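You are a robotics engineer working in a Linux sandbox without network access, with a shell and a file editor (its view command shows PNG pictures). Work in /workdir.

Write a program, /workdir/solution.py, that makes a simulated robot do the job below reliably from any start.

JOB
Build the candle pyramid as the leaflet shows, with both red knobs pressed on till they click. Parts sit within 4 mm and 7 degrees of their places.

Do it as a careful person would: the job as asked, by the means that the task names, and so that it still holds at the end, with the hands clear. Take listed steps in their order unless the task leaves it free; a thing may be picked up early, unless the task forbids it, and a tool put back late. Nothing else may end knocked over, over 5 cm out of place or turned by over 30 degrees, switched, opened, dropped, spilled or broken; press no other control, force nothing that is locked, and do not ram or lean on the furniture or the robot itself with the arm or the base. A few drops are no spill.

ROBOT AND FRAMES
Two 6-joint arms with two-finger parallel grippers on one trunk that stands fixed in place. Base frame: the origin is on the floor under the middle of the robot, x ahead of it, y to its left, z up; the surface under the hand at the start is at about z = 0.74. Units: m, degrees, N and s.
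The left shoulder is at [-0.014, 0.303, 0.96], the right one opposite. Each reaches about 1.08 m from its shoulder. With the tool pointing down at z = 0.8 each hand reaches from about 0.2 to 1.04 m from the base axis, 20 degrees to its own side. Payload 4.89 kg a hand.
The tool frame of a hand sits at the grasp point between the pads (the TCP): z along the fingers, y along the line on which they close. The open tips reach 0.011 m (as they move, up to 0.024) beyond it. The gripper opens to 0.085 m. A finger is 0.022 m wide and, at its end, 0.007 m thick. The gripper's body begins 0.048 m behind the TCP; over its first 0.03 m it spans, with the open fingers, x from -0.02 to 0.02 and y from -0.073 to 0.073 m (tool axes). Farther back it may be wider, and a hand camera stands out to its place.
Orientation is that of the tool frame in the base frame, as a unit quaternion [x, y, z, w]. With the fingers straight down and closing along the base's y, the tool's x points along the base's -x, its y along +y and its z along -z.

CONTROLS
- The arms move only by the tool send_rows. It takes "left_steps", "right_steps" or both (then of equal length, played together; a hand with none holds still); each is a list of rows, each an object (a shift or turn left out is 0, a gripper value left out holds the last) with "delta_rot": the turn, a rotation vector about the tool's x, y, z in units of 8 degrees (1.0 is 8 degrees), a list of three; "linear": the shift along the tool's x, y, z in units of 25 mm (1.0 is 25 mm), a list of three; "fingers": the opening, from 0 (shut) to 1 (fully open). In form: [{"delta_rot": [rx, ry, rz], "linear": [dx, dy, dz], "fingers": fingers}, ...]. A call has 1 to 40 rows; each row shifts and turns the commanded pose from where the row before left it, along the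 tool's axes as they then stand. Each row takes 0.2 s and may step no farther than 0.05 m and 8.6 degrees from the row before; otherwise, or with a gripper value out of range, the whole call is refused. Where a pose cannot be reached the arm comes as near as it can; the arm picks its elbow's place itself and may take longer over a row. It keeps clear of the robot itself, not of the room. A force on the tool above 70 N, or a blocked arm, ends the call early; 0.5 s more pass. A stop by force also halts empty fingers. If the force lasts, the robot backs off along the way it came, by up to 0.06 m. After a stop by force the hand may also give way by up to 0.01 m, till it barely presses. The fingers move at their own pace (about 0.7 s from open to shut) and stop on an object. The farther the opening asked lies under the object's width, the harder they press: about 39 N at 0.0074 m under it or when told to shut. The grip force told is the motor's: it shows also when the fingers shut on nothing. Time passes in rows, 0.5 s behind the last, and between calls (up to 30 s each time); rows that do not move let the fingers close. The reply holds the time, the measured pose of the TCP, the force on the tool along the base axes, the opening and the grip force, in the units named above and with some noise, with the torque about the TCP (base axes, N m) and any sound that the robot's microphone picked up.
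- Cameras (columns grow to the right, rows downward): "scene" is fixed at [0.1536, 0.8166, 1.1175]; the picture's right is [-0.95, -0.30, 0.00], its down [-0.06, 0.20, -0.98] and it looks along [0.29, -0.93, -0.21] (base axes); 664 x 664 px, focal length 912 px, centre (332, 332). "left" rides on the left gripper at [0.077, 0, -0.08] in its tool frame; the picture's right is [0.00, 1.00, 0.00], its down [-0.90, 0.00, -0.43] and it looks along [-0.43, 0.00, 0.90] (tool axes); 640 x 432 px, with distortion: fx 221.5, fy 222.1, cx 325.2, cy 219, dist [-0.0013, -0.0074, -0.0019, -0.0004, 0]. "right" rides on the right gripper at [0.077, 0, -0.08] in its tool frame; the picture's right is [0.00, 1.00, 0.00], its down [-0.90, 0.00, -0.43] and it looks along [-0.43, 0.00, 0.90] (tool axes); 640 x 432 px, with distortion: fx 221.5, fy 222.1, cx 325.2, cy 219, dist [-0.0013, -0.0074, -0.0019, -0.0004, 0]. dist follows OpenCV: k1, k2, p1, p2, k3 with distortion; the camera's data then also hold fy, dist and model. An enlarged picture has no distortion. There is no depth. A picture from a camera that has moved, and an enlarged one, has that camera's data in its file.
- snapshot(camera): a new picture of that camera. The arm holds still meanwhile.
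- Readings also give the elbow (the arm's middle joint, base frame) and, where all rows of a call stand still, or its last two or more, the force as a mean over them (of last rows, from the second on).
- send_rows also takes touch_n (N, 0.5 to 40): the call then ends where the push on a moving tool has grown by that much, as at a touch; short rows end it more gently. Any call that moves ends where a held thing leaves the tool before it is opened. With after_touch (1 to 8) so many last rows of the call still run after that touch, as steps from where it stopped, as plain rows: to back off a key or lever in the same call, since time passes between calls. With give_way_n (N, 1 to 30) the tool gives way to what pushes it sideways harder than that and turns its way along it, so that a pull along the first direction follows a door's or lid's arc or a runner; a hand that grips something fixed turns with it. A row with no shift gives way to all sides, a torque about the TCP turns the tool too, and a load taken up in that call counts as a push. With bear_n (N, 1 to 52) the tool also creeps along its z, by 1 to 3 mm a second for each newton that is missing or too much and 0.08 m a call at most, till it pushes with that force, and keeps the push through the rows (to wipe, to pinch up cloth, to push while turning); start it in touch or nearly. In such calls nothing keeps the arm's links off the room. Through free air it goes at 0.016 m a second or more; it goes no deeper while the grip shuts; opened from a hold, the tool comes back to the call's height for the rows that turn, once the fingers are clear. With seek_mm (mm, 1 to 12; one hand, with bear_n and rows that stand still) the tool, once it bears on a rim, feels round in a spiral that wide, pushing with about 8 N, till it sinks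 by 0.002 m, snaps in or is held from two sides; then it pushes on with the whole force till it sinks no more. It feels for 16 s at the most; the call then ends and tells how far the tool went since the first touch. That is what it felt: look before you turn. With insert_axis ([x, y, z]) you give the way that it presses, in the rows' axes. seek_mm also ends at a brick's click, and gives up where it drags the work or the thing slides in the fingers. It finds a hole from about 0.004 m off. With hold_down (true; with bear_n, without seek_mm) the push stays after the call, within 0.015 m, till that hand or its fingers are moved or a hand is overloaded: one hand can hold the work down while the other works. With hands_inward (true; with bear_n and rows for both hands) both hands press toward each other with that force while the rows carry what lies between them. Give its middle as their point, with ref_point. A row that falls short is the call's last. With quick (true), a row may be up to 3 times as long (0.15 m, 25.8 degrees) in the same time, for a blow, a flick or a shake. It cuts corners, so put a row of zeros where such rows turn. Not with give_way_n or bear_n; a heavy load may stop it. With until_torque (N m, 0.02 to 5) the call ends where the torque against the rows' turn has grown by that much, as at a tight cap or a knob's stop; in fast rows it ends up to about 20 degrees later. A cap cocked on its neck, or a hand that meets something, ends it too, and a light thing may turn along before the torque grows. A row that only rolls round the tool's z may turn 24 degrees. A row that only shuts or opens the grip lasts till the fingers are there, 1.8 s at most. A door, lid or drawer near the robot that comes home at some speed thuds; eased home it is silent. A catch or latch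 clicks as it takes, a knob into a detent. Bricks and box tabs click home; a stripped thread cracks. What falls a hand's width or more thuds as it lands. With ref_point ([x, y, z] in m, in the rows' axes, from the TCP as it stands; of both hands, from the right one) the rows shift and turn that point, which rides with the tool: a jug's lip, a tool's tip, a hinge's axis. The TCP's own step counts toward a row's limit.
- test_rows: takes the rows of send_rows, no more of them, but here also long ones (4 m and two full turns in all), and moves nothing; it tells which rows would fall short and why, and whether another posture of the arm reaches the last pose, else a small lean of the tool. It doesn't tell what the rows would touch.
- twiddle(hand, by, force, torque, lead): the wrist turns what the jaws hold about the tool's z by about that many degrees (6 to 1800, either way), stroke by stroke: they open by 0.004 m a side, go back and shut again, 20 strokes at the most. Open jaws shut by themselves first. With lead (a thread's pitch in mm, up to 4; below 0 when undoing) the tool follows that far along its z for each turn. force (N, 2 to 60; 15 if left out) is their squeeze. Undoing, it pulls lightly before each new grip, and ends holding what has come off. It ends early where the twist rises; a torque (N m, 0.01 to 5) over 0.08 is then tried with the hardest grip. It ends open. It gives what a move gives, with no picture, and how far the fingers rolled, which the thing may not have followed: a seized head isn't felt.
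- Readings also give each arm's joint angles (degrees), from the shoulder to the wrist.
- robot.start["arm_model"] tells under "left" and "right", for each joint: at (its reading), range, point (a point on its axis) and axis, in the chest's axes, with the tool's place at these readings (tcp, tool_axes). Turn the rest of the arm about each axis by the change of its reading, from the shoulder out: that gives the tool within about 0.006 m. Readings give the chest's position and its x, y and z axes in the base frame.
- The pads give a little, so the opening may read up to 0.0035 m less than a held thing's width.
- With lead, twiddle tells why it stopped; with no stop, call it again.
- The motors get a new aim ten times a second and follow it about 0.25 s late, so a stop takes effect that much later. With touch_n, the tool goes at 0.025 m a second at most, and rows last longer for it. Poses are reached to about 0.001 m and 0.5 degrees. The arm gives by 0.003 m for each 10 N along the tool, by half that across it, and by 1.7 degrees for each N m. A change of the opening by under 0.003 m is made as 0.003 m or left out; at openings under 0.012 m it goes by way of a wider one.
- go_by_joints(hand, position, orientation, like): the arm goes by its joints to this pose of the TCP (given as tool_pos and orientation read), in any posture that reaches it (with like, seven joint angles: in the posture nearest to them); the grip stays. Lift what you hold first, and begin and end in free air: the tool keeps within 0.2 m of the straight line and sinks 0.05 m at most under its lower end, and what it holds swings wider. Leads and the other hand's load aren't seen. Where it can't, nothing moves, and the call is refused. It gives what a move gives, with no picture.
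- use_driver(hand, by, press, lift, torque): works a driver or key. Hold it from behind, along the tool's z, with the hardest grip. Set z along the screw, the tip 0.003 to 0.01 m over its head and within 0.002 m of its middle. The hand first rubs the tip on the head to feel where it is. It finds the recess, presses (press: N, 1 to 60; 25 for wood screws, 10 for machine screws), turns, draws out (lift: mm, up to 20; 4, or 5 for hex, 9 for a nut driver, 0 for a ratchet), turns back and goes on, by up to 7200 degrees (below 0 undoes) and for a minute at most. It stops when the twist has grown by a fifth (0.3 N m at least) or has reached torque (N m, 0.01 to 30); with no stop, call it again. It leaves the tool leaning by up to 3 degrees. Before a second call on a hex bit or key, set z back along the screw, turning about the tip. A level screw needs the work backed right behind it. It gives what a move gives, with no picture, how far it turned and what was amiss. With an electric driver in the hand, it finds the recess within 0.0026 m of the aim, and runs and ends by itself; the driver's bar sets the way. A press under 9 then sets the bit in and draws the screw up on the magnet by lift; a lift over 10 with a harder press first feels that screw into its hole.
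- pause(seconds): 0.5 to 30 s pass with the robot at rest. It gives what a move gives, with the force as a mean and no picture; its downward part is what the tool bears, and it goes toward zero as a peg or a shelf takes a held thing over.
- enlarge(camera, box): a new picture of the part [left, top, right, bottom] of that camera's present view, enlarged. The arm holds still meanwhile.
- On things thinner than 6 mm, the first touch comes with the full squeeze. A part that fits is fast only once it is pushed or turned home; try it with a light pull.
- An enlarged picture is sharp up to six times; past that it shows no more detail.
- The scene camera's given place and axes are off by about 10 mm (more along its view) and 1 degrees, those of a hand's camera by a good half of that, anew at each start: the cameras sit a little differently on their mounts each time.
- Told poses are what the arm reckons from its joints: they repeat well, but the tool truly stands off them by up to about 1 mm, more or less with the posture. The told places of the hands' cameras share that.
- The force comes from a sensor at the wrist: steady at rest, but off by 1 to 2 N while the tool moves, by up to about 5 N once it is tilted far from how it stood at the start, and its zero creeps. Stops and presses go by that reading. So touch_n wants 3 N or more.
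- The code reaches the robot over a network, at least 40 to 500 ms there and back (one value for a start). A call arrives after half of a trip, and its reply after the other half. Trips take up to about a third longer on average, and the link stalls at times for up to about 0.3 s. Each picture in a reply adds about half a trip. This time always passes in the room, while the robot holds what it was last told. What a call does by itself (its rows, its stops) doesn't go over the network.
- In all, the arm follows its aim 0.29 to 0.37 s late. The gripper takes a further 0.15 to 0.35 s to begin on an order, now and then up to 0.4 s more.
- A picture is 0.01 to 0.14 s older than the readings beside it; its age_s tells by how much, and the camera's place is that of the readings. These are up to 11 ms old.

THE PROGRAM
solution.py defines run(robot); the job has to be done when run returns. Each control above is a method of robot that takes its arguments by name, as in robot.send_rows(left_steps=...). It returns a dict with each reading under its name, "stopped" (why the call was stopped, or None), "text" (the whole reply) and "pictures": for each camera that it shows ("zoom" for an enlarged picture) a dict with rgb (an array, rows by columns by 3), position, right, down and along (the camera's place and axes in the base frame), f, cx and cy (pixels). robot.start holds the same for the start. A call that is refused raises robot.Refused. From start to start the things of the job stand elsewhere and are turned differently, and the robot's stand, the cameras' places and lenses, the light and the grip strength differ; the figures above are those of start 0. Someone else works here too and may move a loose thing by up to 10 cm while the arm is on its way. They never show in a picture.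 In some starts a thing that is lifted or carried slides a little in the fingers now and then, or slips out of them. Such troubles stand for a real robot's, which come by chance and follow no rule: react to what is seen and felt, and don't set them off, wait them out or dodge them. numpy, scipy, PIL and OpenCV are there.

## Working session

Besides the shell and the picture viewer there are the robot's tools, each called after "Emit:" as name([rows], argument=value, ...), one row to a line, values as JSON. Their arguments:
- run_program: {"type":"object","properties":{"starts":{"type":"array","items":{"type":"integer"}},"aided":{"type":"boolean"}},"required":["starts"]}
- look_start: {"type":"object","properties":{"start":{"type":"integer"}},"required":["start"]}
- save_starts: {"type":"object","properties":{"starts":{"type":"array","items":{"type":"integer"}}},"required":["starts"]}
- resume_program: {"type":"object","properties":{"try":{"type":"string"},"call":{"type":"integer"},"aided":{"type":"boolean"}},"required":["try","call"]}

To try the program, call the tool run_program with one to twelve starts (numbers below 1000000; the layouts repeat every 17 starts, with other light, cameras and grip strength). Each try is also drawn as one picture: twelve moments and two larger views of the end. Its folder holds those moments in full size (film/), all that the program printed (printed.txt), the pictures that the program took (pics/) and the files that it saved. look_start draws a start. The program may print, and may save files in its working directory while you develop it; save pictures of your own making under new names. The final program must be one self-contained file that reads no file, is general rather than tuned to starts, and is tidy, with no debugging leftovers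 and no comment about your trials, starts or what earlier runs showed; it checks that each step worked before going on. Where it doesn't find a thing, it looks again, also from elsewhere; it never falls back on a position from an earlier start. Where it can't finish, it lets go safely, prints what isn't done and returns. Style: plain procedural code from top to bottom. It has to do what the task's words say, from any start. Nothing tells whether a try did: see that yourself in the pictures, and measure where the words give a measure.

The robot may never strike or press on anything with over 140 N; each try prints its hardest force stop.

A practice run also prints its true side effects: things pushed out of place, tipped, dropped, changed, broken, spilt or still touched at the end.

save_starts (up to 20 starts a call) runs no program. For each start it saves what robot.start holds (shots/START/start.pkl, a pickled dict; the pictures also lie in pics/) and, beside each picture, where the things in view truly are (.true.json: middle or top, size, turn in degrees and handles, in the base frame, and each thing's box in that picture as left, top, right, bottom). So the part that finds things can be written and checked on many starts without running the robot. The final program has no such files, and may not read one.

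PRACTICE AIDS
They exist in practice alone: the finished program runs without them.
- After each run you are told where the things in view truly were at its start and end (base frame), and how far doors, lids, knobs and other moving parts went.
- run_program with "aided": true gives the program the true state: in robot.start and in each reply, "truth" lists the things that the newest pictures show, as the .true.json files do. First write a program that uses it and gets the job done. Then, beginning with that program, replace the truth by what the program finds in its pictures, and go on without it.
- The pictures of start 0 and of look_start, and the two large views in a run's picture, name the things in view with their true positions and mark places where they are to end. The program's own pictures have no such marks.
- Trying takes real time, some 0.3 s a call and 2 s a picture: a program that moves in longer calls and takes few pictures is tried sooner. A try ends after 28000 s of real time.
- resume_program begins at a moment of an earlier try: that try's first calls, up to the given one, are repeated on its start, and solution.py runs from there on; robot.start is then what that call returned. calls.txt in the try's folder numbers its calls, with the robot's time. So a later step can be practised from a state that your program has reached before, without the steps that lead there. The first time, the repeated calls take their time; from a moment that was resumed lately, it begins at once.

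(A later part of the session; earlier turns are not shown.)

```bash
cd /workdir/dev && cat g_start.py h_work.py dev.py
```

```text
# ---------------------------------------------------------------- getting the lie of the table

def wake(robot):
    note(robot.start)
    for store in (parts, failed, mistaken, world, *offsets.values()):
        store.clear()
    world.update(cloth=np.zeros((0, 3)), calibrated=[])
    for hand in HANDS:
        command[hand], mount[hand] = reading[hand]['pose'], CAMERA
        picture = robot.start['pictures'][hand]
        lens[hand] = dict(f=picture['f'], centre=np.array([picture['cx'], picture['cy']]), size=np.array(picture['rgb'].shape[1::-1]))
        table_colour[hand] = np.float32([4.93, 0.10, 0.14])
        shoulder[hand] = np.add(robot.start['chest position'], robot.start['arm_model'][hand]['point'][0])


def seek_base(robot):
    """Looks for the base from where the hands are, and then from high over each side of the table."""
    for swing, hand in itertools.product((None, 0, 25, -25), HANDS):
        if swing is not None:
            yaw = SIDE[hand] * swing
            fly(robot, hand, frame(shoulder[hand] + 0.4 * toward(yaw) + 0.15 * Z, pointing(yaw, 20)))
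        pose = find_base([look(robot, hand)])
        if pose is not None:
            return spun(pose, 180 * (pose[:3, 1] @ pose[:3, 3] < 0))
        if swing is not None:
            fly(robot, hand, frame(shoulder[hand] + 0.4 * X + 0.15 * Z, pointing(0)))
    raise Trouble('the base was not found')


def round_base(robot, hand, sides):
    """Goes to these sides of the base in turn, and gives an enlarged view of it and of what is built from each."""
    middle, things = world['base'][:3, 3], [slabs()[0], *built()]
    points = np.vstack([carry(thing['pose'], SKIN[thing['kind']][::20]) for thing in things])
    yaw = heading(middle - shoulder[hand]) - 9 * SIDE[hand]
    for roll, lean, distance, aside in sides:
        poses = [aimed(middle + aside * toward(yaw + 90), distance + extra, pointing(yaw, lean + more, roll))
                 for more in (0, 10, 20, 30, 40) for extra in (0, 0.04, 0.08, 0.12)]
        poses = [pose for pose in poses if reachable(hand, pose, 0.01) and pose[2, 3] > max(0.925, points[:, 2].max() + 0.05)]
        if fly_to_any(robot, hand, poses[:9:4]):
            yield look(robot, hand, points, margin=0.03)


def calibrate(robot, hand):
    """Looks at the base from several sides and works out how the camera really sits on the hand."""
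    seen, sides = [], ((0, 25, 0.34, 0), (-80, 0, 0.27, 0), (-150, 0, 0.30, 0), (0, 0, 0.24, 0.08), (0, 0, 0.24, -0.08),
                       (0, -15, 0.24, 0), (80, 0, 0.27, 0), (150, 10, 0.30, 0))
    for view in round_base(robot, hand, sides):
        pose = find_base([view])
        if pose is not None:
            world['base'] = fit(dict(kind='base', pose=pose), [view], (1, 1, 2, 0.7, 0.7, 0.3))[0]
            seen.append((view['told'], inv(view['camera']) @ world['base']))
            learn_table_colour(hand, [view])
    level = frame([*world['base'][:2, 3], BASE], turn(Z, heading(world['base'][:3, 0])))

    def misfit(x):
        base = nudged(level, np.r_[x[6:9], 0, 0, x[9]])
        errors = [inv(base) @ np.mean(offsets[hand], 0) @ told @ nudged(CAMERA, x[:6]) @ local for told, local in seen]
        errors = [np.r_[e[:3, 3] / 0.00015, Rotation.from_matrix(e[:3, :3]).as_rotvec(degrees=True) / [0.12, 0.12, 0.06]] for e in errors]
        return np.r_[np.ravel(errors), x[:3] / 0.007, x[3:6] / 0.01, x[8] / 0.0005]
    result = least_squares(misfit, np.zeros(10), loss='soft_l1', f_scale=2, x_scale='jac')
    log('mount', hand, len(seen), result.x[:3] / MM, np.degrees(result.x[3:6]), world['base'][:3, 3], heading(world['base'][:3, 0]), np.sqrt(np.mean(result.fun ** 2)))
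    if len(seen) < 3 or np.sqrt(np.mean(result.fun ** 2)) > 3.5:
        raise Trouble(f'the views of the {hand} camera do not agree on where the base is')
    mount[hand], world['base'] = nudged(CAMERA, result.x[:6]), nudged(level, np.r_[result.x[6:9], 0, 0, result.x[9]])
    world['calibrated'].append(hand)


def overview(robot, hand, attempt):
    """Whole pictures from above this hand's side of the base, from other places at each attempt."""
    middle, views = world['base'][:3, 3], []
    for angle, far, lean in ((0, 0.06, 0), (30, 0.28, 12), (80, 0.32, 4), (125, 0.26, -8)):
        spot = middle + far * toward(heading(-middle) + SIDE[hand] * angle) + min(attempt, 1) * 0.07 * toward(137 * attempt)
        yaw = heading(spot - shoulder[hand]) - 10 * SIDE[hand]
        poses = [frame([*(spot - pull * toward(yaw))[:2], 1.05], pointing(yaw, lean + 100 * pull)) for pull in (0, 0.04, 0.08, 0.12, 0.16)]
        if fly_to_any(robot, hand, [pose for pose in poses if reachable(hand, pose, 0.01)]):
            views.append(look(robot, hand))
            if 'back' not in world:
                find_boards(views)
    return views


def survey(robot, attempt):
    """Finds the base and makes sure of the cameras; gives views of the whole table."""
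    views = []
    if len(world['calibrated']) < 2:
        world['base'] = seek_base(robot)
    for hand in ('right', 'left'):
        make_room(robot, hand)
        if hand not in world['calibrated']:
            calibrate(robot, hand)
        seen = overview(robot, hand, attempt)
        log('overview', hand, [v['n'] for v in seen])
        views += seen
    pose = find_base(views)
    if pose is None:
        raise Trouble('the base was not found')
    if apart(pose, world['base']) > 0.002 or angle_between(pose[:3, 0], world['base'][:3, 0]) > 1:
        move_base(frame([*pose[:2, 3], BASE], turn(Z, heading(pose[:3, 0]))))
    for hand in HANDS:
        learn_table_colour(hand, [view for view in views if view['hand'] == hand])
    return views


# ---------------------------------------------------------------- measuring from close by

def look_round(robot, hand, near, thing, focus, margin=0.012):
    """Two enlarged pictures of these points of a thing, from either side of a tool pose."""
    tree, balls = obstacles(cloth=True), laden_balls(hand, reading[hand]['width'])
    across = unit(near[:3, 1] * [1, 1, 0])
    ahead, views = np.cross(Z, across), []
    for side in (1, -1):
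        best = -1, None
        for forth, aside, up in itertools.product((0, 0.05, -0.05, 0.11, -0.11), (0.04, 0.015), (0, 0.04, 0.09)):
            shift = forth * ahead + side * aside * across + up * Z
            tool = within_reach(hand, shifted(near, shift))
            steepness = 90 - angle_between((tool @ CAMERA)[:3, 3] - focus.mean(0), Z)
            rating = min(steepness, 45) / 60 + 4 * aside - 1.5 * np.linalg.norm(shift)
            if rating + 1 > best[0] and reachable(hand, tool, -0.003) and gaps(hand, tool, balls, tree).min() > 0.008:
                best = max(best, (rating + foreseen(hand, tool, focus, thing), tool), key=lambda option: option[0])
        if best[1] is not None and fly_to_any(robot, hand, best[1:]):
            views.append(look(robot, hand, focus, thing, margin))
    return views


def lookout(hand, part):
    """A tool pose from which the camera has a part before it, with the fingers above all that stands near."""
    middle = carry(part['pose'], middle_of(part['kind']))
    tops = [carry(thing['pose'], SKIN[thing['kind']])[:, 2].max() for thing in parts if apart(thing['pose'], part['pose']) < 0.15]
    yaw, height = heading(middle - shoulder[hand]) - 9 * SIDE[hand], max(tops + [middle[2]]) + 0.045
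    poses = [frame([*(middle - (0.03 + 0.003 * lean) * toward(yaw))[:2], height], pointing(yaw, lean)) for lean in (0, 15, 30, -15, 45)]
    return next((pose for pose in poses if reachable(hand, pose, 0.005)), within_reach(hand, poses[2]))


def bare_points(part, low=-1.0):
    """Some points of a part's surface that are not down in a hole, from a height along its axis upward."""
    points = carry(part['pose'], SKIN[part['kind']][SKIN[part['kind']][:, 2] > low][::5])
    return points[points[:, 2] > part.get('floor', 0)]


def inspect(robot, hand, near, part, slack):
    """Looks at a part from two sides, and round about if it has moved, and updates its pose; tells whether it is there."""
    views = look_round(robot, hand, near, part, bare_points(part), 0.008 + 2 * slack * MM)
    pose, share = refit(part, views, slack)
    found = dict(pose=pose)
    log('  inspect', part['kind'], [v['n'] for v in views], 'share', share, 'moved', (pose - part['pose'])[:3, 3] / MM, 'at', pose[:3, 3], 'tilt', tilt(pose))
    if share < 0.55:
        views = look_round(robot, hand, raised(near, 0.03), part, bare_points(part), 0.045)
        pose, share = max((pose, share), refit(part, views, slack + 2), key=lambda result: result[1])
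        found = dict(pose=pose)
        if part['kind'] != 'turntable' or 'seat' not in part:
            found, share = max((found, share), find_near(part, views), key=lambda result: result[1] + 0.12 * (result[0] is found))
        log('  again', part['kind'], [v['n'] for v in views], 'share', share, 'moved', (found['pose'] - part['pose'])[:3, 3] / MM, 'tilt', tilt(found['pose']))
    if share > 0.4:
        part.update(found)
    return share > 0.4


def measure_base(robot, hand, near, spot):
    base = dict(kind='base', pose=world['base'])
    points = carry(base['pose'], outline('base', 1000 * Z)[:, :3] * MM)
    views = look_round(robot, hand, near, base, points[np.linalg.norm(points - spot, axis=1) < (0.11 if apart(frame(spot), base['pose']) < 0.03 else 0.07)])
    pose, share = fit(base, views, (2, 2, 1, 0.15, 0.15, 1))
    log('  base', [v['n'] for v in views], 'share', share, 'moved', (pose - base['pose'])[:3, 3] / MM, heading(pose[:3, 0]) - heading(base['pose'][:3, 0]), tilt(pose))
    if share < 0.4:
        raise Trouble('the base is not where it was')
    move_base(pose)


def measure_top(robot, hand, near, rod):
    """The middle of the upper end of a pillar or the spindle."""
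    top = 2 * middle_of(rod['kind'])
    views = look_round(robot, hand, near, rod, bare_points(rod, top[2] - 0.045))
    lean = 2 if rod['kind'] == 'spindle' else 0.7
    pose, share = fit(rod, views, (1, 1, 0.7, lean, lean, 0))
    log('  top', rod['kind'], [v['n'] for v in views], 'share', share, 'moved', (carry(pose, top) - carry(rod['pose'], top)) / MM, 'tilt', tilt(pose))
    if share < 0.3:
        raise Trouble(f"the {rod['kind']} is not where it was")
    rod['pose'] = pose
    return carry(pose, top)


def measure_grip(robot, hand, part):
    """Looks how the part lies in the fingers."""
    kind = part['kind']
    views = [look(robot, hand, carry(part['pose'], SKIN[kind]), part)]
    part['pose'] = views[0]['tool'] @ part['grip']
    anchor = spun(part['pose'], heading(part['grip'][1, :3]) - 90) @ frame(GRIP[kind][1] * MM * Z)
    spin = 1 if kind in ('turntable', 'wheel') else 0.1 if kind == 'beam' else 0
    pose, share = fit(part, views, (0.4, 0.4, 0.7, 0.5, 1, 2 * spin), anchor)
    for slack in ((3, 0.4, 4, 2.5, 6, 7 * spin), (5, 0.5, 9, 3, 14, 12 * spin)):
        loose = fit(part, views, slack, anchor)
        log('   grip', views[0]['n'], share, loose[1])
        if loose[1] > share + 0.04:
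            pose, share = loose
        if share > 0.6:
            break
    log('  grip', views[0]['n'], 'share', share, 'shift', (inv(anchor) @ pose @ inv(part['pose']) @ anchor)[:3, 3] / MM, 'foot', (pose - part['pose'])[:3, 3] / MM, 'turn', Rotation.from_matrix((inv(anchor) @ pose @ inv(part['pose']) @ anchor)[:3, :3]).as_rotvec(degrees=True))
    if share > 0.35:
        part.update(pose=pose, grip=inv(views[0]['tool']) @ pose)
    return share > 0.35

import pickle, time, os, base64, traceback
np.set_printoptions(precision=2, suppress=True, linewidth=200)
T0 = [time.time(), 0.0, 0, 0]
LAST = [None]
twists = []
RESUME = None
LOGF = open('log.txt', 'w')
def heard(): return [l for l in LAST[0]['text'].split('\n') if 'heard' in l]
def log(*a):
    print(f'[{T0[1]:.0f}|{T0[3]}]', *[round(float(x), 2) if isinstance(x, (float, np.floating)) else x for x in a], file=LOGF, flush=True)
_look, _note, _run, _take_stock = look, note, run, take_stock
def note(reply):
    T0[1] = reply['time']; LAST[0] = reply; return _note(reply)
def look(robot, hand, points=None, thing=None, margin=0.012):
    v = _look(robot, hand, points, thing, margin); T0[2] += 1; v['n'] = T0[2]
    d = {k: x for k, x in v.items() if k != 'image'}
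    d.update(world={k: x for k, x in world.items() if k not in ('cloth', 'table')}, parts=[dict(p) for p in parts], table=dict(table_colour), time=T0[1], thing=thing and dict(thing), mounts=dict(mount))
    cv2.imwrite(f'v{T0[2]:03d}.png', robot.last['pictures']['zoom']['rgb'][:, :, ::-1]); pickle.dump(d, open(f'v{T0[2]:03d}.pkl', 'wb'))
    return v
STATE = ('command', 'reading', 'shoulder', 'lens', 'mount', 'table_colour', 'world', 'parts', 'failed', 'mistaken', 'offsets')
def checkpoint():
    pickle.dump(({k: globals()[k] for k in STATE}, T0), open(f'state{T0[3]}.pkl', 'wb'))
def take_stock(robot, attempt):
    if RESUME is None or attempt: return _take_stock(robot, attempt)
    S, t = pickle.loads(base64.b64decode(RESUME)); T0[1:] = t[1:]
    for k in S:
        if isinstance(S[k], dict): globals()[k].update(S[k])
        else: globals()[k][:] = S[k]
    for p in parts:
        if 'seat' in p: p['seat'] = next(s for s in SEATS if s[0] == p['seat'][0] and s[2][:2] == p['seat'][2][:2]); p.setdefault('clicked', False); p.setdefault('pressed', 0); p.setdefault('righted', 0)
    world['calibrated'] = list(HANDS)
_wake = wake
def wake(robot):
    if RESUME is None: _wake(robot)
class Counted:
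    def __init__(s, r): s.r, s.start, s.Refused = r, r.start, r.Refused
    def __getattr__(s, name):
        def call(**k):
            s.last = getattr(s.r, name)(**k); T0[3] += 1; return s.last
        return call
def run(robot):
    try: _run(Counted(robot))
    except Exception: log('CRASH', traceback.format_exc()); raise
    finally: log('real', time.time() - T0[0])
```

```bash
cd /workdir/dev && cat e_find.py
```

```text
# ---------------------------------------------------------------- finding things by their colours

CELL = 0.0025


def tints(image):
    """Log brightness, red over green, and green over blue."""
    r, g, b = cv2.split(np.log(image))
    return cv2.merge([(r + g + b) / 3, r - g, g - b])


def learn_table_colour(hand, views):
    """Takes the table's colour in this hand's camera from a ring round the base."""
    ring = carry(world['base'], np.vstack([circle(0, 0, -20, r, 60)[:, :3] for r in (112, 120, 128)]) * MM)
    seen = [sample(tints(view['image']), project(view, ring)[None])[0, in_sight(view, ring)] for view in views]
    table_colour[hand] = np.median(np.vstack(seen), 0)
    for view in views:
        view.pop('colours', None)


def colours(view):
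    """For each pixel how much it is of each of the colours, and last whether the gripper leaves it free."""
    if 'colours' not in view:
        light, red, yellow = cv2.split(tints(view['image']) - table_colour[view['hand']])

        def over(value, low, high):
            return np.clip((value - low) / (high - low), 0, 1)
        free = np.uint8(view['near'] > 1)
        if 'leaflet' in world:
            sheet = carry(world['leaflet'], SKIN['leaflet'])
            sheet = project(view, sheet[carry(inv(view['camera']), sheet)[:, 2] > 0.02]) / 4
            if len(sheet):
                cv2.fillConvexPoly(free, cv2.convexHull(np.int32(sheet)), 0)
        free = cv2.erode(free, np.ones((3, 3), np.uint8))
        free = cv2.resize(free, None, fx=4, fy=4)[:light.shape[0], :light.shape[1]]
        layers = [over(red - yellow, 0.2, 0.5) * over(red, 0.25, 0.45),
                  over(red, -0.15, -0.35) * over(yellow, -0.2, -0.05),
                  over(red, 0.08, 0.15) * over(yellow, 0.08, 0.17) * over(red - yellow, 0.3, 0.15),
                  over(red + yellow, -0.04, -0.12) * over(red, -0.25, -0.15) * over(light, -0.75, -0.45),
                  over(light, -0.6, -1.0) * over(abs(red + 0.08), 0.3, 0.2) * over(yellow, 0.05, -0.05),
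                  over(yellow, 0.04, 0.1) * over(red, 0.15, 0.1) * over(red, -0.1, -0.02) * over(yellow, 0.45, 0.35),
                  over(yellow - red, 0.3, 0.5) * over(red, -0.15, -0.05),
                  over(abs(red), 0.07, 0.04) * over(abs(yellow), 0.08, 0.05) * over(abs(light), 0.9, 0.6), np.ones_like(red)]
        view['colours'] = cv2.merge([np.float32(layer * free) for layer in layers])
    return view['colours']


def atlas(views, centre, half):
    """A square of the table, on which level slices through the views are drawn as they are needed."""
    return dict(views=views, corner=np.subtract(centre[:2], half), size=int(2 * half / CELL), slices={})


def level_slice(chart, z):
    """The colours that the views show, on average, at each point of the chart at this height."""
    level = round(z / 0.004)
    if level not in chart['slices']:
        total = np.zeros((chart['size'], chart['size'], 9), np.float32)
        for view in chart['views']:
            back = inv(view['camera'])
            lens = np.array([[view['f'], 0, view['centre'][0]], [0, view['f'], view['centre'][1]], [0, 0, 1]])
            plane = lens @ np.column_stack([back[:3, 1] * CELL, back[:3, 0] * CELL, carry(back, [*chart['corner'], level * 0.004])])
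            steps = np.arange(chart['size'])
            depth = np.float32(plane[2, 2] + plane[2, 0] * steps + plane[2, 1] * steps[:, None])
            seen = cv2.warpPerspective(colours(view), plane, total.shape[:2], flags=cv2.INTER_LINEAR | cv2.WARP_INVERSE_MAP)
            total += seen * (depth > 0.05)[..., None]
        chart['slices'][level] = np.uint8(255 * total[..., :8] / (total[..., 8:] + 0.1 * len(chart['views']))).transpose(2, 0, 1).copy()
    return chart['slices'][level]


def marks(points, colour, weight):
    """Points (mm) of a pattern that should have a colour, or with a weight below zero should not."""
    return [(*point[:3], colour, weight / len(points)) for point in points]


def match(chart, pattern, attitudes, allowed=None, count=1):
    """The best places for a pattern of marks in any of the attitudes, as (score, pose), best first."""
    pattern, size = np.array(pattern), chart['size']
    best, which = np.zeros((size, size), np.float32), np.zeros((size, size), int)
    for k, attitude in enumerate(attitudes):
        score = np.zeros((size, size), np.float32)
        for point, (colour, weight) in zip(carry(attitude, pattern[:, :3] * MM), pattern[:, 3:]):
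            i, j = np.round(point[:2] / CELL).astype(int)
            layer = level_slice(chart, max(point[2], TABLE))[int(colour), max(i, 0):size + min(i, 0), max(j, 0):size + min(j, 0)]
            score[max(-i, 0):size - max(i, 0), max(-j, 0):size - max(j, 0)] += np.float32(weight / 255) * layer
        if allowed is not None:
            score *= allowed[k]
        which[score > best] = k
        best = np.maximum(best, score)
    found = []
    for _ in range(count):
        i, j = np.unravel_index(best.argmax(), best.shape)
        found.append((float(best[i, j]), shifted(attitudes[which[i, j]], [*(chart['corner'] + CELL * np.array([i, j])), 0])))
        cv2.circle(best, (int(j), int(i)), 8, 0, -1)
    return found


def covered(chart, things, margin=0.0):
    """The cells of the chart that lie under these things."""
    mask = np.zeros((chart['size'], chart['size']), np.uint8)
    for thing in things:
        cells = (carry(thing['pose'], SKIN[thing['kind']])[:, :2] - chart['corner']) / CELL
        cv2.fillConvexPoly(mask, cv2.convexHull(np.int32(cells[:, ::-1] + 0.5)), 1)
    return cv2.dilate(mask, disc(margin)) > 0


def disc(radius):
    return cv2.getStructuringElement(cv2.MORPH_ELLIPSE, (2 * round(radius / CELL) + 1,) * 2)


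def brightness(views, pose, holes, z):
    """How bright the views are where a thing at this pose has its holes."""
    points = carry(pose, np.array([(x + dx, y + dy, z) for x, y in holes for dx, dy, _ in regular(4, 1.5, 0)]) * MM)
    seen = np.vstack([sample(view['image'], project(view, points)[None])[0, in_sight(view, points)] for view in views])
    return seen.mean() if len(seen) else np.inf


def find_base(views):
    """The base's pose as these views show it, or None."""
    chart = atlas(views, [0.6, 0], 0.6)
    rim = regular(8, 82, 0, 22.5)
    rough = marks(rim + regular(4, 62, 0, 90), ORANGE, 1) + marks(regular(16, 118, -20), ORANGE, -1)
    score, pose = match(chart, rough, [frame(BASE * Z)])[0]
    if score < 0.25:
        return None
    cups = [(x + dx, y + dy, 1) for x, y in CUPS for dx, dy, _ in regular(4, 11, 0)]
    pattern = marks(cups, BRASS, 1) + marks([(0, 72, 0), (0, -72, 0), (82, 0, 0), (-82, 0, 0)], ORANGE, 0.3)
    score, pose = match(atlas(views, pose[:3, 3], 0.12), pattern, [frame(BASE * Z, turn(Z, a)) for a in range(0, 90, 3)])[0]
    off = heading(pose[:3, 0]) - heading(world.get('base', pose)[:3, 0])
    starts = [spun(pose, wrap(off, 90) - off)] if built('turntable') else [spun(pose, wrap(off + a, 180) - off) for a in (0, 90)]
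    fits = [fit(dict(kind='base', pose=start), views, (3, 3, 3, 0.3, 0.3, 1.5)) for start in starts]
    pose, share = min(fits, key=lambda result: brightness(views, result[0], POSTS, 0))
    log('  find base', score, share, pose[:3, 3], heading(pose[:3, 0]))
    return pose if share > 0.3 else None


def find_boards(views):
    """Finds the two peg boards. They stand side by side along the wall, which tells where that is."""
    chart = atlas(views, world['base'][:3, 3], 0.55)
    for kind, (a, b) in PLATE.items():
        pattern = marks(lines(rectangle(a - 8, b - 8, 0), 6), PALE, 1) + marks(lines(rectangle(a + 10, b + 10, -10), 6), PALE, -1)
        score, pose = match(chart, pattern, [frame(BOARD * Z, turn(Z, a)) for a in range(0, 180, 3)])[0]
        pose, share = fit(dict(kind=kind, pose=pose), views, (3, 3, 0, 0, 0, 1.5))
        log(kind, score, share)
        if score > 0.3 and share > 0.4:
            world[kind] = pose
    if all(kind in world for kind in PLATE):
        a, b = (world[kind][:3, 3] for kind in PLATE)
        world['back'] = frame((a + b) / 2, turn(Z, heading(a + b) + wrap(heading(a - b) + 90 - heading(a + b), 180)))


def find_leaflet(views):
    """Finds the leaflet, which stands before the wall; its printed parts are left out of all later searches."""
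    middle, up, across = world['base'][:3, 3], unit(LEAFLET[3] - LEAFLET[0]), np.linspace(-190, 190, 7)
    rim = [y * Y + 10 * up for y in across] + [y * Y + h * up for y in (-195, 195) for h in (50, 90, 130)]
    beside = [(-14, y, 0) for y in across] + [y * Y + h * up for y in (-228, 228) for h in (10, 50, 90)]
    ahead = heading(world['back'][:3, 0] if 'back' in world else middle)
    attitudes = [frame(TABLE * Z, turn(Z, ahead + a)) for a in range(-45, 46, 3)]
    score, pose = match(atlas(views, middle, 0.55), marks(rim, WHITE, 1) + marks(beside, WHITE, -1), attitudes)[0]
    log('leaflet', score)
    if score > 0.5:
        world['leaflet'] = fit(dict(kind='leaflet', pose=pose), views, (4, 4, 0, 0, 1, 1.5))[0]
    for view in views:
        view.pop('colours', None)


def spine(*heights):
    return [z * Z for z in heights]


def rings(radius, *heights):
    return [point for z in heights for point in regular(4 if radius < 30 else 12, radius, z, 45)]


COUNT = {'turntable': 1, 'beam': 1, 'candle': 4, 'knob': 2, 'wheel': 1, 'spindle': 1, 'pillar': 2, 'tree': 1, 'snowman': 1}
SUNK = {'turntable': 10, 'candle': 11, 'pillar': 10, 'spindle': 11, 'tree': 7, 'snowman': 7}
FIGURES = ('tree', 'snowman')
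PERIOD = {'turntable': 180, 'beam': 180, 'wheel': 36}
RESTS = {'tree': [(99, 15), (60, 20)], 'snowman': [(99, 15), (60, 20)], 'candle': [(90, 10)], 'pillar': [(90, 5)],
         'spindle': [(90, 3)], 'turntable': [(13, 45)], 'beam': [(0, 4)], 'knob': [(0, 360)], 'wheel': [(0, 360)]}
PATTERN = {
    'turntable': marks(rings(42, 19), WHITE, 0.7) + marks(spine(25, 32), ORANGE, 0.3) + marks(rings(62, 19), WHITE, -0.7),
    'beam': marks([(x, y, 9) for x in (-80, -50, -20, 20, 50, 80) for y in (-7, 7)], GREEN, 1)
    + marks([(x, y, 6) for x in (-70, 0, 70) for y in (-22, 22)] + [(-95, 0, 6), (95, 0, 6)], GREEN, -1),
    'wheel': marks(rings(6, 20, 28, 36), ORANGE, 0.7) + marks(rings(60, 10), PALE, 0.3) + marks(rings(32, 15) + spine(70, 80, 90), ORANGE, -0.7),
    'candle': marks(rings(3, 16, 30, 42, 54), RED, 1) + marks(rings(16, 20, 45), RED, -0.7),
    'knob': marks(rings(7, 6, 14), RED, 1) + marks(rings(20, 9), RED, -0.5) + marks(spine(44, 52), RED, -0.7),
    'pillar': marks(rings(5, 20, 45, 65, 85, 105), ORANGE, 1) + marks(rings(19, 30, 70, 100), ORANGE, -1),
    'spindle': marks(spine(*range(16, 140, 12)), ORANGE, 1) + marks(rings(10, 30, 70, 110), ORANGE, -1),
    'tree': marks(rings(7, 17) + rings(4, 31) + spine(38, 44), GREEN, 0.75) + marks(spine(4, 8), ORANGE, 0.25)
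    + marks(rings(21, 18) + rings(15, 44) + spine(-4, 2, 64), GREEN, -0.5),
    'snowman': marks(rings(6, 17) + spine(24, 37), WHITE, 0.6) + marks(spine(47, 50), BLACK, 0.25) + marks(spine(3, 5), ORANGE, 0.15)
    + marks(rings(21, 18) + rings(17, 38) + spine(-4, 50, 62), WHITE, -0.7)}


def resting(kind, slant, ground):
    """A part's pose when its axis is so far off the vertical, its middle over the origin and its lowest point on the ground."""
    pose = frame(axes=turn(Y, slant)) @ frame(-middle_of(kind))
    return raised(pose, ground - carry(pose, SKIN[kind])[:, 2].min())


def attitudes_of(kind):
    """The ways in which a part usually stands or lies, each with the height of the ground."""
    found = [(frame((BOARD - SUNK[kind] * MM) * Z), BOARD)] if kind in SUNK else []
    for ground, (slant, step) in itertools.product((TABLE, BOARD), RESTS[kind]):
        pose = resting(kind, slant, ground)
        found += [(frame(axes=turn(Z, a)) @ pose, ground) for a in range(0, 360, step)]
    return found


def middle_of(kind):
    return SKIN[kind][:, 2].max() / 2 * Z


def sway(kind, slack):
    """The turn about its middle that moves a part's ends by one and a half times the slack (mm)."""
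    return np.degrees(1.5 * slack * MM / np.linalg.norm(SKIN[kind] - middle_of(kind), axis=1).max())


def loose_part(kind, pose):
    """A record of a part; its floor is the height under which it is hidden in a hole."""
    return dict(kind=kind, pose=pose, floor=(pose[2, 3] + SUNK[kind] * MM) * (tilt(pose) < 8) if kind in SUNK else 0)


def slabs():
    return [dict(kind=kind, pose=world[kind]) for kind in ('base', *PLATE) if kind in world]


def table_top(chart):
    """The cells of the chart that are on the table: the outline round all bare wood that adjoins the slabs."""
    wood = cv2.morphologyEx(np.uint8(level_slice(chart, TABLE)[BARE] > 150), cv2.MORPH_OPEN, disc(0.008))
    labels = cv2.connectedComponents(wood | covered(chart, slabs(), 0.025))[1]
    cells = np.argwhere(np.isin(labels, labels[covered(chart, slabs())]))
    top = cv2.dilate(cv2.fillConvexPoly(0 * wood, cv2.convexHull(np.int32(cells[:, ::-1])), 1), disc(0.01)) > 0
    spots = chart['corner'] + CELL * np.argwhere(top)
    top[top] = headroom(np.column_stack([spots, np.full(len(spots), TABLE)]), np.zeros(len(spots))) > 0
    return top


def round_cloth(chart, margin):
    """The cells of the chart on or near a patch of green that is too wide for a part."""
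    green = np.uint8(level_slice(chart, TABLE + 0.008)[GREEN] > 130) & ~covered(chart, parts, 0.003)
    return cv2.dilate(cv2.morphologyEx(green, cv2.MORPH_OPEN, disc(0.018)), disc(margin))


def find_loose(chart, kind, count):
    """Up to so many parts of a kind, at places that no known part takes up."""
    taken = [part for part in parts if not part.get('hand') and ('seat' not in part or kind in ('wheel', 'pillar', 'spindle'))]
    free, high = table_top(chart) & ~covered(chart, taken, 0.005), covered(chart, slabs())
    if kind in ('wheel', 'pillar', 'spindle'):
        free &= ~covered(chart, slabs()[:1])
    trust = free * 0.6 ** sum((covered(chart, [part]) for part in mistaken if part['kind'] == kind), round_cloth(chart, 0.04) * 0.8)
    masks = {TABLE: trust * ~high, BOARD: trust * cv2.dilate(np.uint8(high), disc(0.005))}
    attitudes, grounds = zip(*attitudes_of(kind))
    found = match(chart, PATTERN[kind], attitudes, [masks[ground] for ground in grounds], count + 2)
    log('  found', kind, [(round(score, 2), carry(pose, middle_of(kind)).round(3).tolist(), round(tilt(pose))) for score, pose in found])
    found = [(score, loose_part(kind, pose)) for score, pose in found if score > 0.22]
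    if len(found) > count > 0 and found[count][0] > found[count - 1][0] - 0.15:
        found.sort(key=lambda result: -result[0] - refit(result[1], chart['views'], 3)[1])
        log('  ranked', [round(score, 2) for score, _ in found])
    return [part for _, part in found[:count]]


def find_cloth(chart):
    """Points all through the room that a green cloth may take up."""
    region, points = round_cloth(chart, 0.025) & ~covered(chart, parts, 0.003), []
    for z in np.arange(TABLE + 0.004, 0.88, 0.008):
        layers = level_slice(chart, z).astype(int)
        cells = 2 * np.argwhere((region & (layers[GREEN] > 60) & (layers[GREEN] + layers[WHITE] > 170))[::2, ::2])
        points.append(np.column_stack([chart['corner'] + CELL * cells, np.full(len(cells), z)]))
    return np.vstack(points)


def refit(part, views, slack):
    """A part's pose from views of it, and the share of its outline found; it may be some slack (mm) off."""
    kind, lean, spin = part['kind'], sway(part['kind'], slack), 4 * (part['kind'] in PERIOD)

    def fitted(start):
        thing = dict(part, pose=start)
        free = fit(thing, views, (slack, slack, slack, lean, lean, spin), start @ frame(middle_of(kind)))
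        level = fit(thing, views, (slack, slack, 0.7, 1, 1, spin)) if tilt(start) < 8 else free
        return level if level[1] > free[1] - 0.08 else free
    starts = [spun(part['pose'], a) for a in ((0, 9, 18, -9) if kind == 'wheel' else (0,))]
    if kind == 'turntable' and not (built(*FIGURES) or in_hand()):
        pose = fitted(part['pose'])[0]
        starts = [min((spun(pose, a) for a in range(-90, 90, 2)), key=lambda p: brightness(views, p, NICHES, 19))]
    return max(map(fitted, starts), key=lambda result: result[1])


def find_near(part, views):
    """Searches close views for a part in any attitude; gives a new record of it and the share of its outline found."""
    kind, step = part['kind'], min(15, int(2 * sway(part['kind'], 4)))
    chart = atlas(views, carry(part['pose'], middle_of(kind)), np.linalg.norm(SKIN[kind] - middle_of(kind), axis=1).max() + 0.035)
    groups = [[pose for pose, _ in attitudes_of(kind) if (tilt(pose) < 1) == upright] for upright in (True, False)]
    for slant in range(0, 45 if kind in PERIOD else 181, step):
        poses = [resting(kind, slant, TABLE + height) for height in np.arange(0.002, 0.06, 0.008)]
        groups.append([frame(axes=turn(Z, a)) @ pose for pose in poses for a in range(0, 360, step)])
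    found = [match(chart, PATTERN[kind], group)[0] for group in groups if group]
    poses = [pose for score, pose in found if score > max(0.15, 0.75 * max(result[0] for result in found))]
    if kind in ('candle', 'pillar'):
        poses += [pose @ frame(2 * middle_of(kind), turn(X, 180)) for pose in poses if tilt(pose) > 45]
    fits = [refit(loose_part(kind, pose), views, 3) for pose in poses]
    log('   near', round(max(r[0] for r in found), 2), sorted([(round(float(s), 2), round(tilt(p))) for p, s in fits])[::-1][:5])
    pose, share = max(fits, key=lambda result: result[1], default=(part['pose'], 0))
    return loose_part(kind, pose), share


def find_all(views):
    """Takes stock of the furnishings and of all parts that are not yet built in."""
    if 'leaflet' not in world:
        find_leaflet(views)
    find_boards(views)
    chart = atlas(views, world['base'][:3, 3], 0.55)
    for kind, count in COUNT.items():
        for part in find_loose(chart, kind, count - sum(part['kind'] == kind for part in parts)):
            if kind in FIGURES and refit(part, views, 3)[1] < 0.5:
                part = find_near(part, views)[0]
            elif tilt(part['pose']) < 8:
                part['pose'] = refit(part, views, 2.5)[0]
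            parts.append(part)
    world['cloth'] = find_cloth(chart)
    bare = (level_slice(chart, TABLE)[BARE] > 100) & table_top(chart)
    bare = cv2.morphologyEx(np.uint8(bare | covered(chart, slabs() + parts, 0.02)), cv2.MORPH_CLOSE, disc(0.01))
    world['table'] = chart['corner'] + 4 * CELL * np.argwhere(cv2.erode(bare, disc(0.045), borderValue=0)[::4, ::4])
```

```bash
cd /workdir/dev && cat d_see.py b_shapes.py
```

```text
# ---------------------------------------------------------------- pictures

def as_view(hand, picture):
    """A picture with its poses. The camera's data are steadier than the tool's reading, but stand off it by a fixed amount."""
    told = frame(picture['position'], np.column_stack([picture['right'], picture['down'], picture['along']])) @ inv(CAMERA)
    offsets[hand].append(reading[hand]['pose'] @ inv(told))
    tool = np.mean(offsets[hand], 0) @ told
    return dict(hand=hand, told=told, tool=tool, camera=tool @ mount[hand], width=reading[hand]['width'], f=picture['f'],
                centre=np.array([picture['cx'], picture['cy']]) - 0.5, size=np.array(picture['rgb'].shape[1::-1]),
                image=cv2.GaussianBlur(picture['rgb'].astype(np.float32), (0, 0), 0.7) + 8)


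def project(view, points):
    local = carry(inv(view['camera']), points)
    return view['centre'] + view['f'] * local[..., :2] / np.maximum(local[..., 2:], 0.01)


def box_round(hand, tool, points, margin):
    """The corners of the part of a hand camera's picture that shows these points."""
    local, size = carry(inv(tool @ mount[hand]), points), lens[hand]['size']
    depth = np.maximum(local[:, 2:], 0.03)
    pixels, pad = lens[hand]['centre'] + lens[hand]['f'] * local[:, :2] / depth, lens[hand]['f'] * margin / np.median(depth)
    span = np.maximum(np.ptp(pixels, axis=0) + 2 * pad, 95)
    low = np.clip((pixels.min(0) + pixels.max(0) - span) / 2, 0, size - 95)
    return low, np.clip((pixels.min(0) + pixels.max(0) + span) / 2, low + 95, size)


def look(robot, hand, points=None, thing=None, margin=0.012):
    """An undistorted picture from a hand's camera: all of its view, or enlarged on these points of a thing."""
    box = ((0, 0), lens[hand]['size']) if points is None else box_round(hand, reading[hand]['pose'], points, margin)
    view = as_view(hand, robot.enlarge(camera=hand, box=np.ravel(box).astype(int).tolist())['pictures']['zoom'])
    view['near'] = depth_map(view, [part for part in parts if part is not thing and (points is not None or 'hand' in part)])
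    return view


def foreseen(hand, tool, points, thing):
    """The share of a thing's points that the camera would see with the tool at this pose."""
    low, high = box_round(hand, tool, points, 0.01)
    view = dict(tool=tool, camera=tool @ mount[hand], width=reading[hand]['width'], f=3 * lens[hand]['f'],
                centre=3 * (lens[hand]['centre'] - low), size=np.int32(3 * (high - low)))
    others = [dict(part, pose=tool @ part['grip']) if part.get('hand') == hand else part for part in parts if part is not thing]
    view['near'] = depth_map(view, others)
    return in_sight(view, points).mean()


def aimed(point, distance, axes):
    """The tool pose with these axes whose camera looks at the point from this far."""
    return frame(point - axes @ (distance * CAMERA[:3, 2] + CAMERA[:3, 3]), axes)


def sample(image, pixels):
    flat = pixels.reshape(-1, pixels.shape[-2], 2).astype(np.float32)
    values = cv2.remap(image, flat, None, cv2.INTER_LINEAR, borderMode=cv2.BORDER_REPLICATE)
    return values.reshape(pixels.shape[:-1] + image.shape[2:])


def depth_map(view, others=()):
    """How near the view's own gripper and the other things are, at a quarter of the picture's size."""
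    balls = hand_balls(round(view['width'], 3)).copy()
    balls[:, :3] = carry(view['tool'], balls[:, :3])
    skins = [carry(thing['pose'], SKIN[thing['kind']][::2]) for thing in others]
    balls = np.vstack([balls] + [np.column_stack([skin, np.full(len(skin), 2 * MM)]) for skin in skins])
    depth, pixels = carry(inv(view['camera']), balls[:, :3])[:, 2], project(view, balls[:, :3]) / 4
    size = view['f'] * balls[:, 3] / np.maximum(depth, 0.01) / 4
    near = np.full(view['size'][::-1] // 4 + 1, 9, np.float32)
    shown = np.flatnonzero((depth > 0.04) & (abs(pixels - view['size'] / 8) < view['size'] / 8 + size[:, None]).all(1))
    for i in shown[np.argsort(-depth[shown])]:
        cv2.circle(near, (round(pixels[i, 0]), round(pixels[i, 1])), int(size[i] + 1), float(depth[i]), -1)
    return near


def in_sight(view, points):
    pixels, depth = project(view, points), carry(inv(view['camera']), points)[:, 2]
    inside = (pixels > 5).all(1) & (pixels < view['size'] - 6).all(1) & (depth > 0.04)
    cells = np.where(inside[:, None], pixels / 4 + 0.5, 0).astype(int)
    x, y, z = carry(inv(view['tool']), points).T
    pinched = (abs(abs(y) - view['width'] / 2) < 0.0015) & (abs(x) < 0.012) & (abs(z) < 0.026)
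    return inside & ~pinched & (view['near'][cells[:, 1], cells[:, 0]] > depth - 0.004)


# ---------------------------------------------------------------- fitting a shape to the edges in pictures

MIX = np.array([[1 / 3, 1 / 3, 1 / 3], [2, -2, 0], [0, 1.5, -1.5]], np.float32)


def edge_profiles(view, pixels, normals, reach):
    """Steps along each normal, and how sharply brightness and colour change there."""
    steps = np.arange(-np.ceil(reach) - 3, np.ceil(reach) + 3.1, 0.5)
    line, along = pixels[:, None] + steps[:, None] * normals[:, None], normals[:, None, ::-1] * [1, -1]
    profile = np.mean([sample(view['image'], line + k * along) for k in (-1.5, 0, 1.5)], axis=0)
    slope = 2 * ndimage.gaussian_filter1d(profile, 1.5, axis=1, order=1) / ndimage.gaussian_filter1d(profile, 8, axis=1)
    return steps, np.linalg.norm(slope @ MIX.T, axis=2)


def contour(thing, pose, view, anchor):
    """The visible edge points of a thing, their pixels and normals, and their shift for a nudge of the anchor."""
    curves = outline(thing['kind'], carry(inv(pose), view['camera'][:3, 3]) / MM)
    points = carry(pose, curves[:, :3] * MM)
    shown = in_sight(view, points) & (points[:, 2] > thing.get('floor', 0))
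    points, tangents = points[shown], curves[shown, 3:] @ pose[:3, :3].T
    pixels = project(view, points)
    normals = unit(project(view, points + 1e-4 * tangents) - pixels)[:, ::-1] * [1, -1]
    moves = [np.tile(axis, (len(points), 1)) for axis in anchor[:3, :3].T]
    moves += [np.cross(axis, points - anchor[:3, 3]) for axis in anchor[:3, :3].T]
    slopes = np.column_stack([((project(view, points + 1e-5 * m) - pixels) * normals).sum(1) / 1e-5 for m in moves])
    return pixels, normals, slopes


def edge_peaks(steps, strength, reach):
    """For each profile the offset and strength of the sharpest edge near its middle."""
    rated = np.sqrt(strength) * np.exp(-0.5 * (steps / reach) ** 2)
    crest = (strength[:, 1:-1] > strength[:, :-2]) & (strength[:, 1:-1] >= strength[:, 2:])
    best, rows = (rated[:, 1:-1] * crest).argmax(1) + 1, np.arange(len(strength))
    a, b, c = (strength[rows, best + k] for k in (-1, 0, 1))
    return steps[best] + 0.25 * np.clip((c - a) / np.maximum(2 * b - a - c, 1e-9), -1, 1), b


def fit(thing, views, slack, anchor=None):
    """Moves a thing's pose onto the edges in the views; returns it and the share of its outline that was found.

    slack is how far off the pose may be, in mm along and degrees about the axes of the anchor.
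    """
    anchor = thing['pose'] if anchor is None else anchor
    sigma, local = np.r_[np.multiply(slack[:3], MM), np.radians(slack[3:])] + 1e-7, inv(anchor) @ thing['pose']

    def contours(step):
        moved = nudged(anchor, step)
        found = [(view, *contour(thing, moved @ local, view, moved)) for view in views]
        return [c for c in found if len(c[1]) >= 8]

    def refine(step, reaches):
        share = 0.0
        for reach in reaches:
            found = contours(step)
            if not found:
                return 0.0, step
            peaks = [edge_peaks(*edge_profiles(view, pixels, normals, reach), reach) for view, pixels, normals, _ in found]
            (miss, strength), slopes = np.hstack(peaks), np.vstack([c[3] for c in found])
            trust, change = np.clip((strength - 0.012) / 0.03, 0, 1), np.zeros(6)
            for _ in range(4):
                weight = trust / (1 + ((miss - slopes @ change) / (0.3 * reach)) ** 2) ** 2 / 4
                normal = slopes.T @ (weight[:, None] * slopes) + np.diag(sigma ** -2)
                change = np.linalg.solve(normal, slopes.T @ (weight * miss) - step / sigma ** 2)
            step, share = step + change, np.mean(trust * (abs(miss - slopes @ change) < 1.0))
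        return share, step

    # Many random poses are rated on the edge profiles, and the best few are refined.
    trials, rating = np.random.default_rng(0).normal(size=(3000, 6)) * sigma, np.zeros(3000)
    trials[0], blur = 0, 1.5
    for view, pixels, normals, slopes in contours(np.zeros(6)):
        shifts = trials @ slopes.T
        reach = min(60, np.percentile(abs(shifts), 99) + 2)
        steps, strength = edge_profiles(view, pixels, normals, reach)
        blur = max(blur, reach / 10)
        strength = ndimage.maximum_filter1d(np.minimum(strength, 0.08), int(reach / 5) + 1, axis=1)
        cells = np.clip(np.round((shifts - steps[0]) * 2), 0, len(steps) - 1).astype(int)
        rating += ndimage.gaussian_filter1d(strength, reach / 10 + 1, axis=1)[np.arange(len(pixels)), cells].sum(1)
    starts = [trials[0], *trials[np.argsort(-rating)[:4]]]
    step = max((refine(start, (2 * blur, 1.4 * blur, blur, 2)) for start in starts), key=lambda result: result[0])[1]
    share, step = refine(step, (2, 1.5, 1.5))
    return nudged(anchor, step) @ local, share


# ---------------------------------------------------------------- shapes

def circle(x, y, z, radius, n=32):
    """Points and tangents of a level circle."""
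    a = np.arange(n) * 2 * np.pi / n
    ring = np.column_stack([np.cos(a), np.sin(a), 0 * a])
    return np.hstack([[x, y, z] + radius * ring, ring[:, [1, 0, 2]] * [-1, 1, 0]])


def lines(corners, n=10, closed=True):
    """Points and tangents along the lines from corner to corner."""
    corners, t = np.asarray(corners, float), (np.arange(n)[:, None] + 0.5) / n
    ends = zip(corners if closed else corners[:-1], np.roll(corners, -1, 0))
    return np.vstack([np.hstack([a + (b - a) * t, np.tile(unit(b - a), (n, 1))]) for a, b in ends])


def rectangle(half_x, half_y, z):
    return [(half_x, half_y, z), (-half_x, half_y, z), (-half_x, -half_y, z), (half_x, -half_y, z)]


def regular(n, radius, z, first=0.0):
    return [radius * toward(first + 360 * k / n) + z * Z for k in range(n)]


def grid(*ranges, step=2.0):
    axes = [np.linspace(a, b, int(np.ceil((b - a) / step)) + 1) for a, b in ranges]
    return np.stack(np.meshgrid(*axes), -1).reshape(-1, len(axes))


def box_skin(half_x, half_y, low, high, step=2.0):
    points = grid((-half_x, half_x), (-half_y, half_y), (low, high), step=step)
    return points[(abs(points[:, 0]) == half_x) | (abs(points[:, 1]) == half_y) | np.isin(points[:, 2], (low, high))]


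def turned_skin(profile, step=2.0):
    corners = np.array([(0, profile[0][1]), *profile, (0, profile[-1][1])], float)
    rings = [np.linspace(a, b, int(np.linalg.norm(b - a) / step) + 2)[1:] for a, b in zip(corners, corners[1:])]
    return np.vstack([circle(0, 0, z, r, int(2 * np.pi * r / step) + 1)[:, :3] for r, z in np.vstack(rings)])


def turned_outline(profile, eye, creases=()):
    """Points and tangents of the outline that a turned shape shows to the eye, and of the creases at these heights."""
    profile = np.array([(0, profile[0][1]), *profile, (0, profile[-1][1])], float)
    along = unit(np.diff(profile, axis=0))
    normals, bearing, far = along[:, ::-1] * [1, -1], np.arctan2(eye[1], eye[0]), np.hypot(eye[0], eye[1])
    spacing = max(1.0, (profile[-1, 1] - profile[0, 1]) / 70)
    curves = []
    for i, (nr, nz) in enumerate(normals):
        (r, z), end = profile[i], profile[i + 1]
        grazing = (nr * r - nz * (eye[2] - z)) / max(nr * far, 1e-9)
        n = int(np.linalg.norm(end - profile[i]) / spacing)
        if abs(grazing) < 1 and n:
            line = profile[i] + (end - profile[i]) * (np.arange(n)[:, None] + 0.5) / n
            for a in bearing + np.arccos(grazing) * np.array([1, -1]):
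                plane = np.array([[np.cos(a), np.sin(a), 0], Z])
                curves.append(np.hstack([line @ plane, np.tile(along[i] @ plane, (n, 1))]))
        if i:
            ring = circle(0, 0, z, r, int(np.clip(6 * r / spacing, 32, 64)))
            below, above = ((ring[:, :2] @ eye[:2] / r - r) * m[0] + (eye[2] - z) * m[1] > 0 for m in normals[i - 1:i + 1])
            bulges = normals[i - 1] @ along[i] < 0
            curves.append(ring[(below != above) & bulges | (below | above) & (z in creases)])
    return unhidden(np.vstack(curves), profile, eye)


def unhidden(curves, profile, eye):
    """Those points of the curves that the turned shape does not hide from the eye."""
    profile = np.array(profile, float)
    ray = curves[:, None, :3] + unit(eye - curves[:, :3])[:, None] * np.geomspace(0.7, 120, 40)[:, None]
    radius = np.interp(ray[..., 2], profile[:, 1] + 1e-4 * np.arange(len(profile)), profile[:, 0], left=0, right=0)
    return curves[~(np.hypot(ray[..., 0], ray[..., 1]) < radius - 0.1).any(1)]


def facing(curves, eye):
    """Tells where the outer side of an anticlockwise level curve faces the eye."""
    return (np.cross(curves[:, 3:], Z) * (eye - curves[:, :3])).sum(1) > 0


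CUPS = [(51, 51), (-51, 51), (-51, -51), (51, -51)]
POSTS = [(70, 0), (-70, 0)]
NICHES = [(0, 33), (0, -33)]
PEG = [(3, 0), (4, 1.3), (4, 7)]
PROFILE = {
    'tree': PEG + [(9, 7), (9, 12), (13, 12), (13, 21), (8, 28), (11, 28), (11, 33), (5, 41), (7.5, 41), (1, 55)],
    'snowman': PEG + [(9, 7), (10, 10), (12.5, 14), (12.5, 22), (10.5, 26.3), (7.5, 29), (8.5, 30.5), (7.3, 32),
                      (8.5, 34.5), (9, 37.7), (8.1, 40.8), (6.2, 43.6), (9, 43.6), (9, 45.5), (6, 45.5), (6, 53)],
    'candle': [(5.8, 0), (7, 2.2), (7, 57), (2, 63), (0.65, 63), (0.65, 69)],
    'pillar': [(3.7, 0), (4.85, 1.8), (4.85, 10), (9, 10), (9, 21), (7.5, 25.6), (9, 31.5), (7.5, 37.5), (9, 43), (9, 75),
               (7.5, 80), (9, 85), (9, 110), (4, 110), (4, 130), (2.7, 132)],
    'spindle': [(3, 0), (4, 1.5), (4, 138.5), (3, 140)],
    'turntable': [(8.6, 0), (10, 2), (10, 11), (50.5, 11), (50.5, 19), (11, 19), (11, 38), (10, 39)],
    'knob': [(8, 0), (11.3, 4.6), (12, 12.6), (9, 18.8), (3, 21)],
    'wheel': [(14, 0), (14, 20), (9, 22), (9, 38.7), (7.7, 40)]}
CREASES = {'tree': (12,), 'snowman': (29, 32), 'knob': (18.8,)}
VANE = [(15, -3.4, 11.1), (78.2, -13.2, 4.9), (82.1, -0.3, 13.1), (78.3, 13.2, 19.9), (15, 3.4, 13.1)]
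PLATE = {'small board': (85, 115), 'large board': (135, 140)}
LEAFLET = np.array([(0, 210, 2), (0, -210, 2), (155, -210, 282), (155, 210, 282)])


def outline(kind, eye):
    """Points (mm) and tangents of the edges that a thing shows to an eye at this place in its frame."""
    if kind == 'base':
        rings = [(x, y, 1.4, 14.9, 7.6) for x, y in CUPS] + [(0, 0, 2.2, 21.9, 10.7)]
        outer, inner = (np.vstack([circle(*ring[:3], ring[k]) for ring in rings]) for k in (3, 4))
        return np.vstack([outer[~facing(outer, eye)], inner[facing(inner, eye)], lines(regular(8, 99.55, 0, 22.5), 14),
                          *[circle(x, y, 0, 5.15) for x, y in POSTS]])
    if kind in PLATE:
        return lines(rectangle(*PLATE[kind], 0), 40)
    if kind == 'leaflet':
        return lines(LEAFLET, 40)
    if kind == 'beam':
        top, low = lines(rectangle(85, 12, 12), 24), lines(rectangle(85, 12, 0), 24)
        return np.vstack([top[~facing(top, eye)], low[facing(low, eye)], *[circle(x, 0, 12, 4.8) for x in (-70, 0, 70)]])
    if kind == 'turntable':
        hub = PROFILE[kind][5:]
        top, low = (lines(regular(16, 51, z, 11.25), 5) for z in (19, 11))
        disc = np.vstack([top[~facing(top, eye)], low[facing(low, eye)], *[circle(x, y, 19, 4.4) for x, y in NICHES]])
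        return np.vstack([turned_outline(hub, eye, (19,)), circle(0, 0, 39, 4.5), unhidden(disc, hub, eye)])
    curves = turned_outline(PROFILE[kind], eye, CREASES.get(kind, ()))
    if kind == 'wheel':
        vanes = np.vstack([lines(np.array(VANE) @ turn(Z, 36 * k).T, 4, closed=False) for k in range(10)])
        return np.vstack([curves[curves[:, 2] > 15], unhidden(vanes, PROFILE[kind], eye)])
    return curves


def make_skin(kind):
    """Points (m) all over a thing's surface."""
    if kind == 'base':
        points = grid((-92, 92), (-92, 92), (1, 1), step=2.5)
        rim = [lines(regular(8, 99.55, z, 22.5), 32)[:, :3] for z in (0, -4, -8, -12, -16)]
        return np.vstack([points[abs(points[:, :2]).sum(1) < 130], *rim]) * MM
    if kind in PLATE:
        points = box_skin(*PLATE[kind], -18, 0, 2.5)
        return points[points[:, 2] > -18] * MM
    if kind == 'leaflet':
        return (LEAFLET[1] + grid((0, 1), (0, 1), step=0.015) @ (LEAFLET[[0, 2]] - LEAFLET[1])) * MM
    if kind == 'beam':
        return box_skin(85, 12, 0, 12) * MM
    points = turned_skin(PROFILE[kind])
    if kind == 'wheel':
        vane = np.vstack([np.linspace(VANE[0], VANE[1], 20) * (1 - t) + np.linspace(VANE[4], VANE[3], 20) * t
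                          for t in np.linspace(0, 1, 7)] + [VANE])
        points = np.vstack([points] + [vane @ turn(Z, 36 * k).T for k in range(10)])
    return points * MM


SKIN = {kind: make_skin(kind) for kind in [*PROFILE, *PLATE, 'beam', 'base', 'leaflet']}
CAMERA = frame([0.077, 0, -0.0796], np.column_stack([Y, unit([-0.9028, 0, -0.43]), unit([-0.43, 0, 0.9028])]))
BULK = MM * np.array([(0, 0, 0, 30), (0, 45, -50, 20), (0, -45, -50, 20), (0, 0, -100, 45), (0, 0, -170, 42),
                      (82, 0, -102, 25), (-44, 0, -105, 25)])


def finger_reach(width):
    """How far the finger tips stand beyond the TCP at this opening."""
    return np.interp(width, [0.008, 0.026, 0.038, 0.060, 0.085], [0.024, 0.0232, 0.022, 0.018, 0.011])


@functools.lru_cache(maxsize=64)
def hand_balls(width):
    """The gripper as balls (x, y, z, radius) in the tool frame."""
    half, tip = width / 2 / MM, finger_reach(width) / MM
    finger = [(x, half + y, tip - 0.5, 0.5) for x in (-10.5, 0, 10.5) for y in (0.5, 6.5)]
    finger += [(x, half + 3.5, tip - z, 3.5) for x in (-7.5, -2.5, 2.5, 7.5) for z in (3.5, 8, 13, 20, 27, 34)]
    finger += [(x, half + 9.5, tip - z, 4) for x in (-4, 4) for z in (10.5, 17, 24, 31, 38)]
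    for x, t in itertools.product((-10, 10), np.linspace(0, 1, 5)):
        finger += [(x, half + 8 + t * (6 - half), tip - 45 - t * (tip + 36), 8),
                   (x, half + 23 + t * (37 - 0.8 * half), tip - 53 - t * (35 + 0.3 * half), 9)]
    finger += [(x, y, -z, 15) for x in (-4, 4) for y, z in ((9, 63), (28, 82), (12, 88))]
    finger += [(x, y, -53.5, 6) for x in (-15, 15) for y in (0, 8, 16)]
    body = [(0, 0, -z, 40) for z in (128, 150, 175, 200)] + [(*(24 * toward(a))[:2], -116, 15) for a in range(0, 360, 45)]
    body += [(82, 0, -102, 21), (52, 0, -116, 12), (-44, 0, -96, 21), (-44, 0, -114, 21)]
    return np.vstack([finger, np.multiply(finger, [1, -1, 1, 1]), body]) * MM
```

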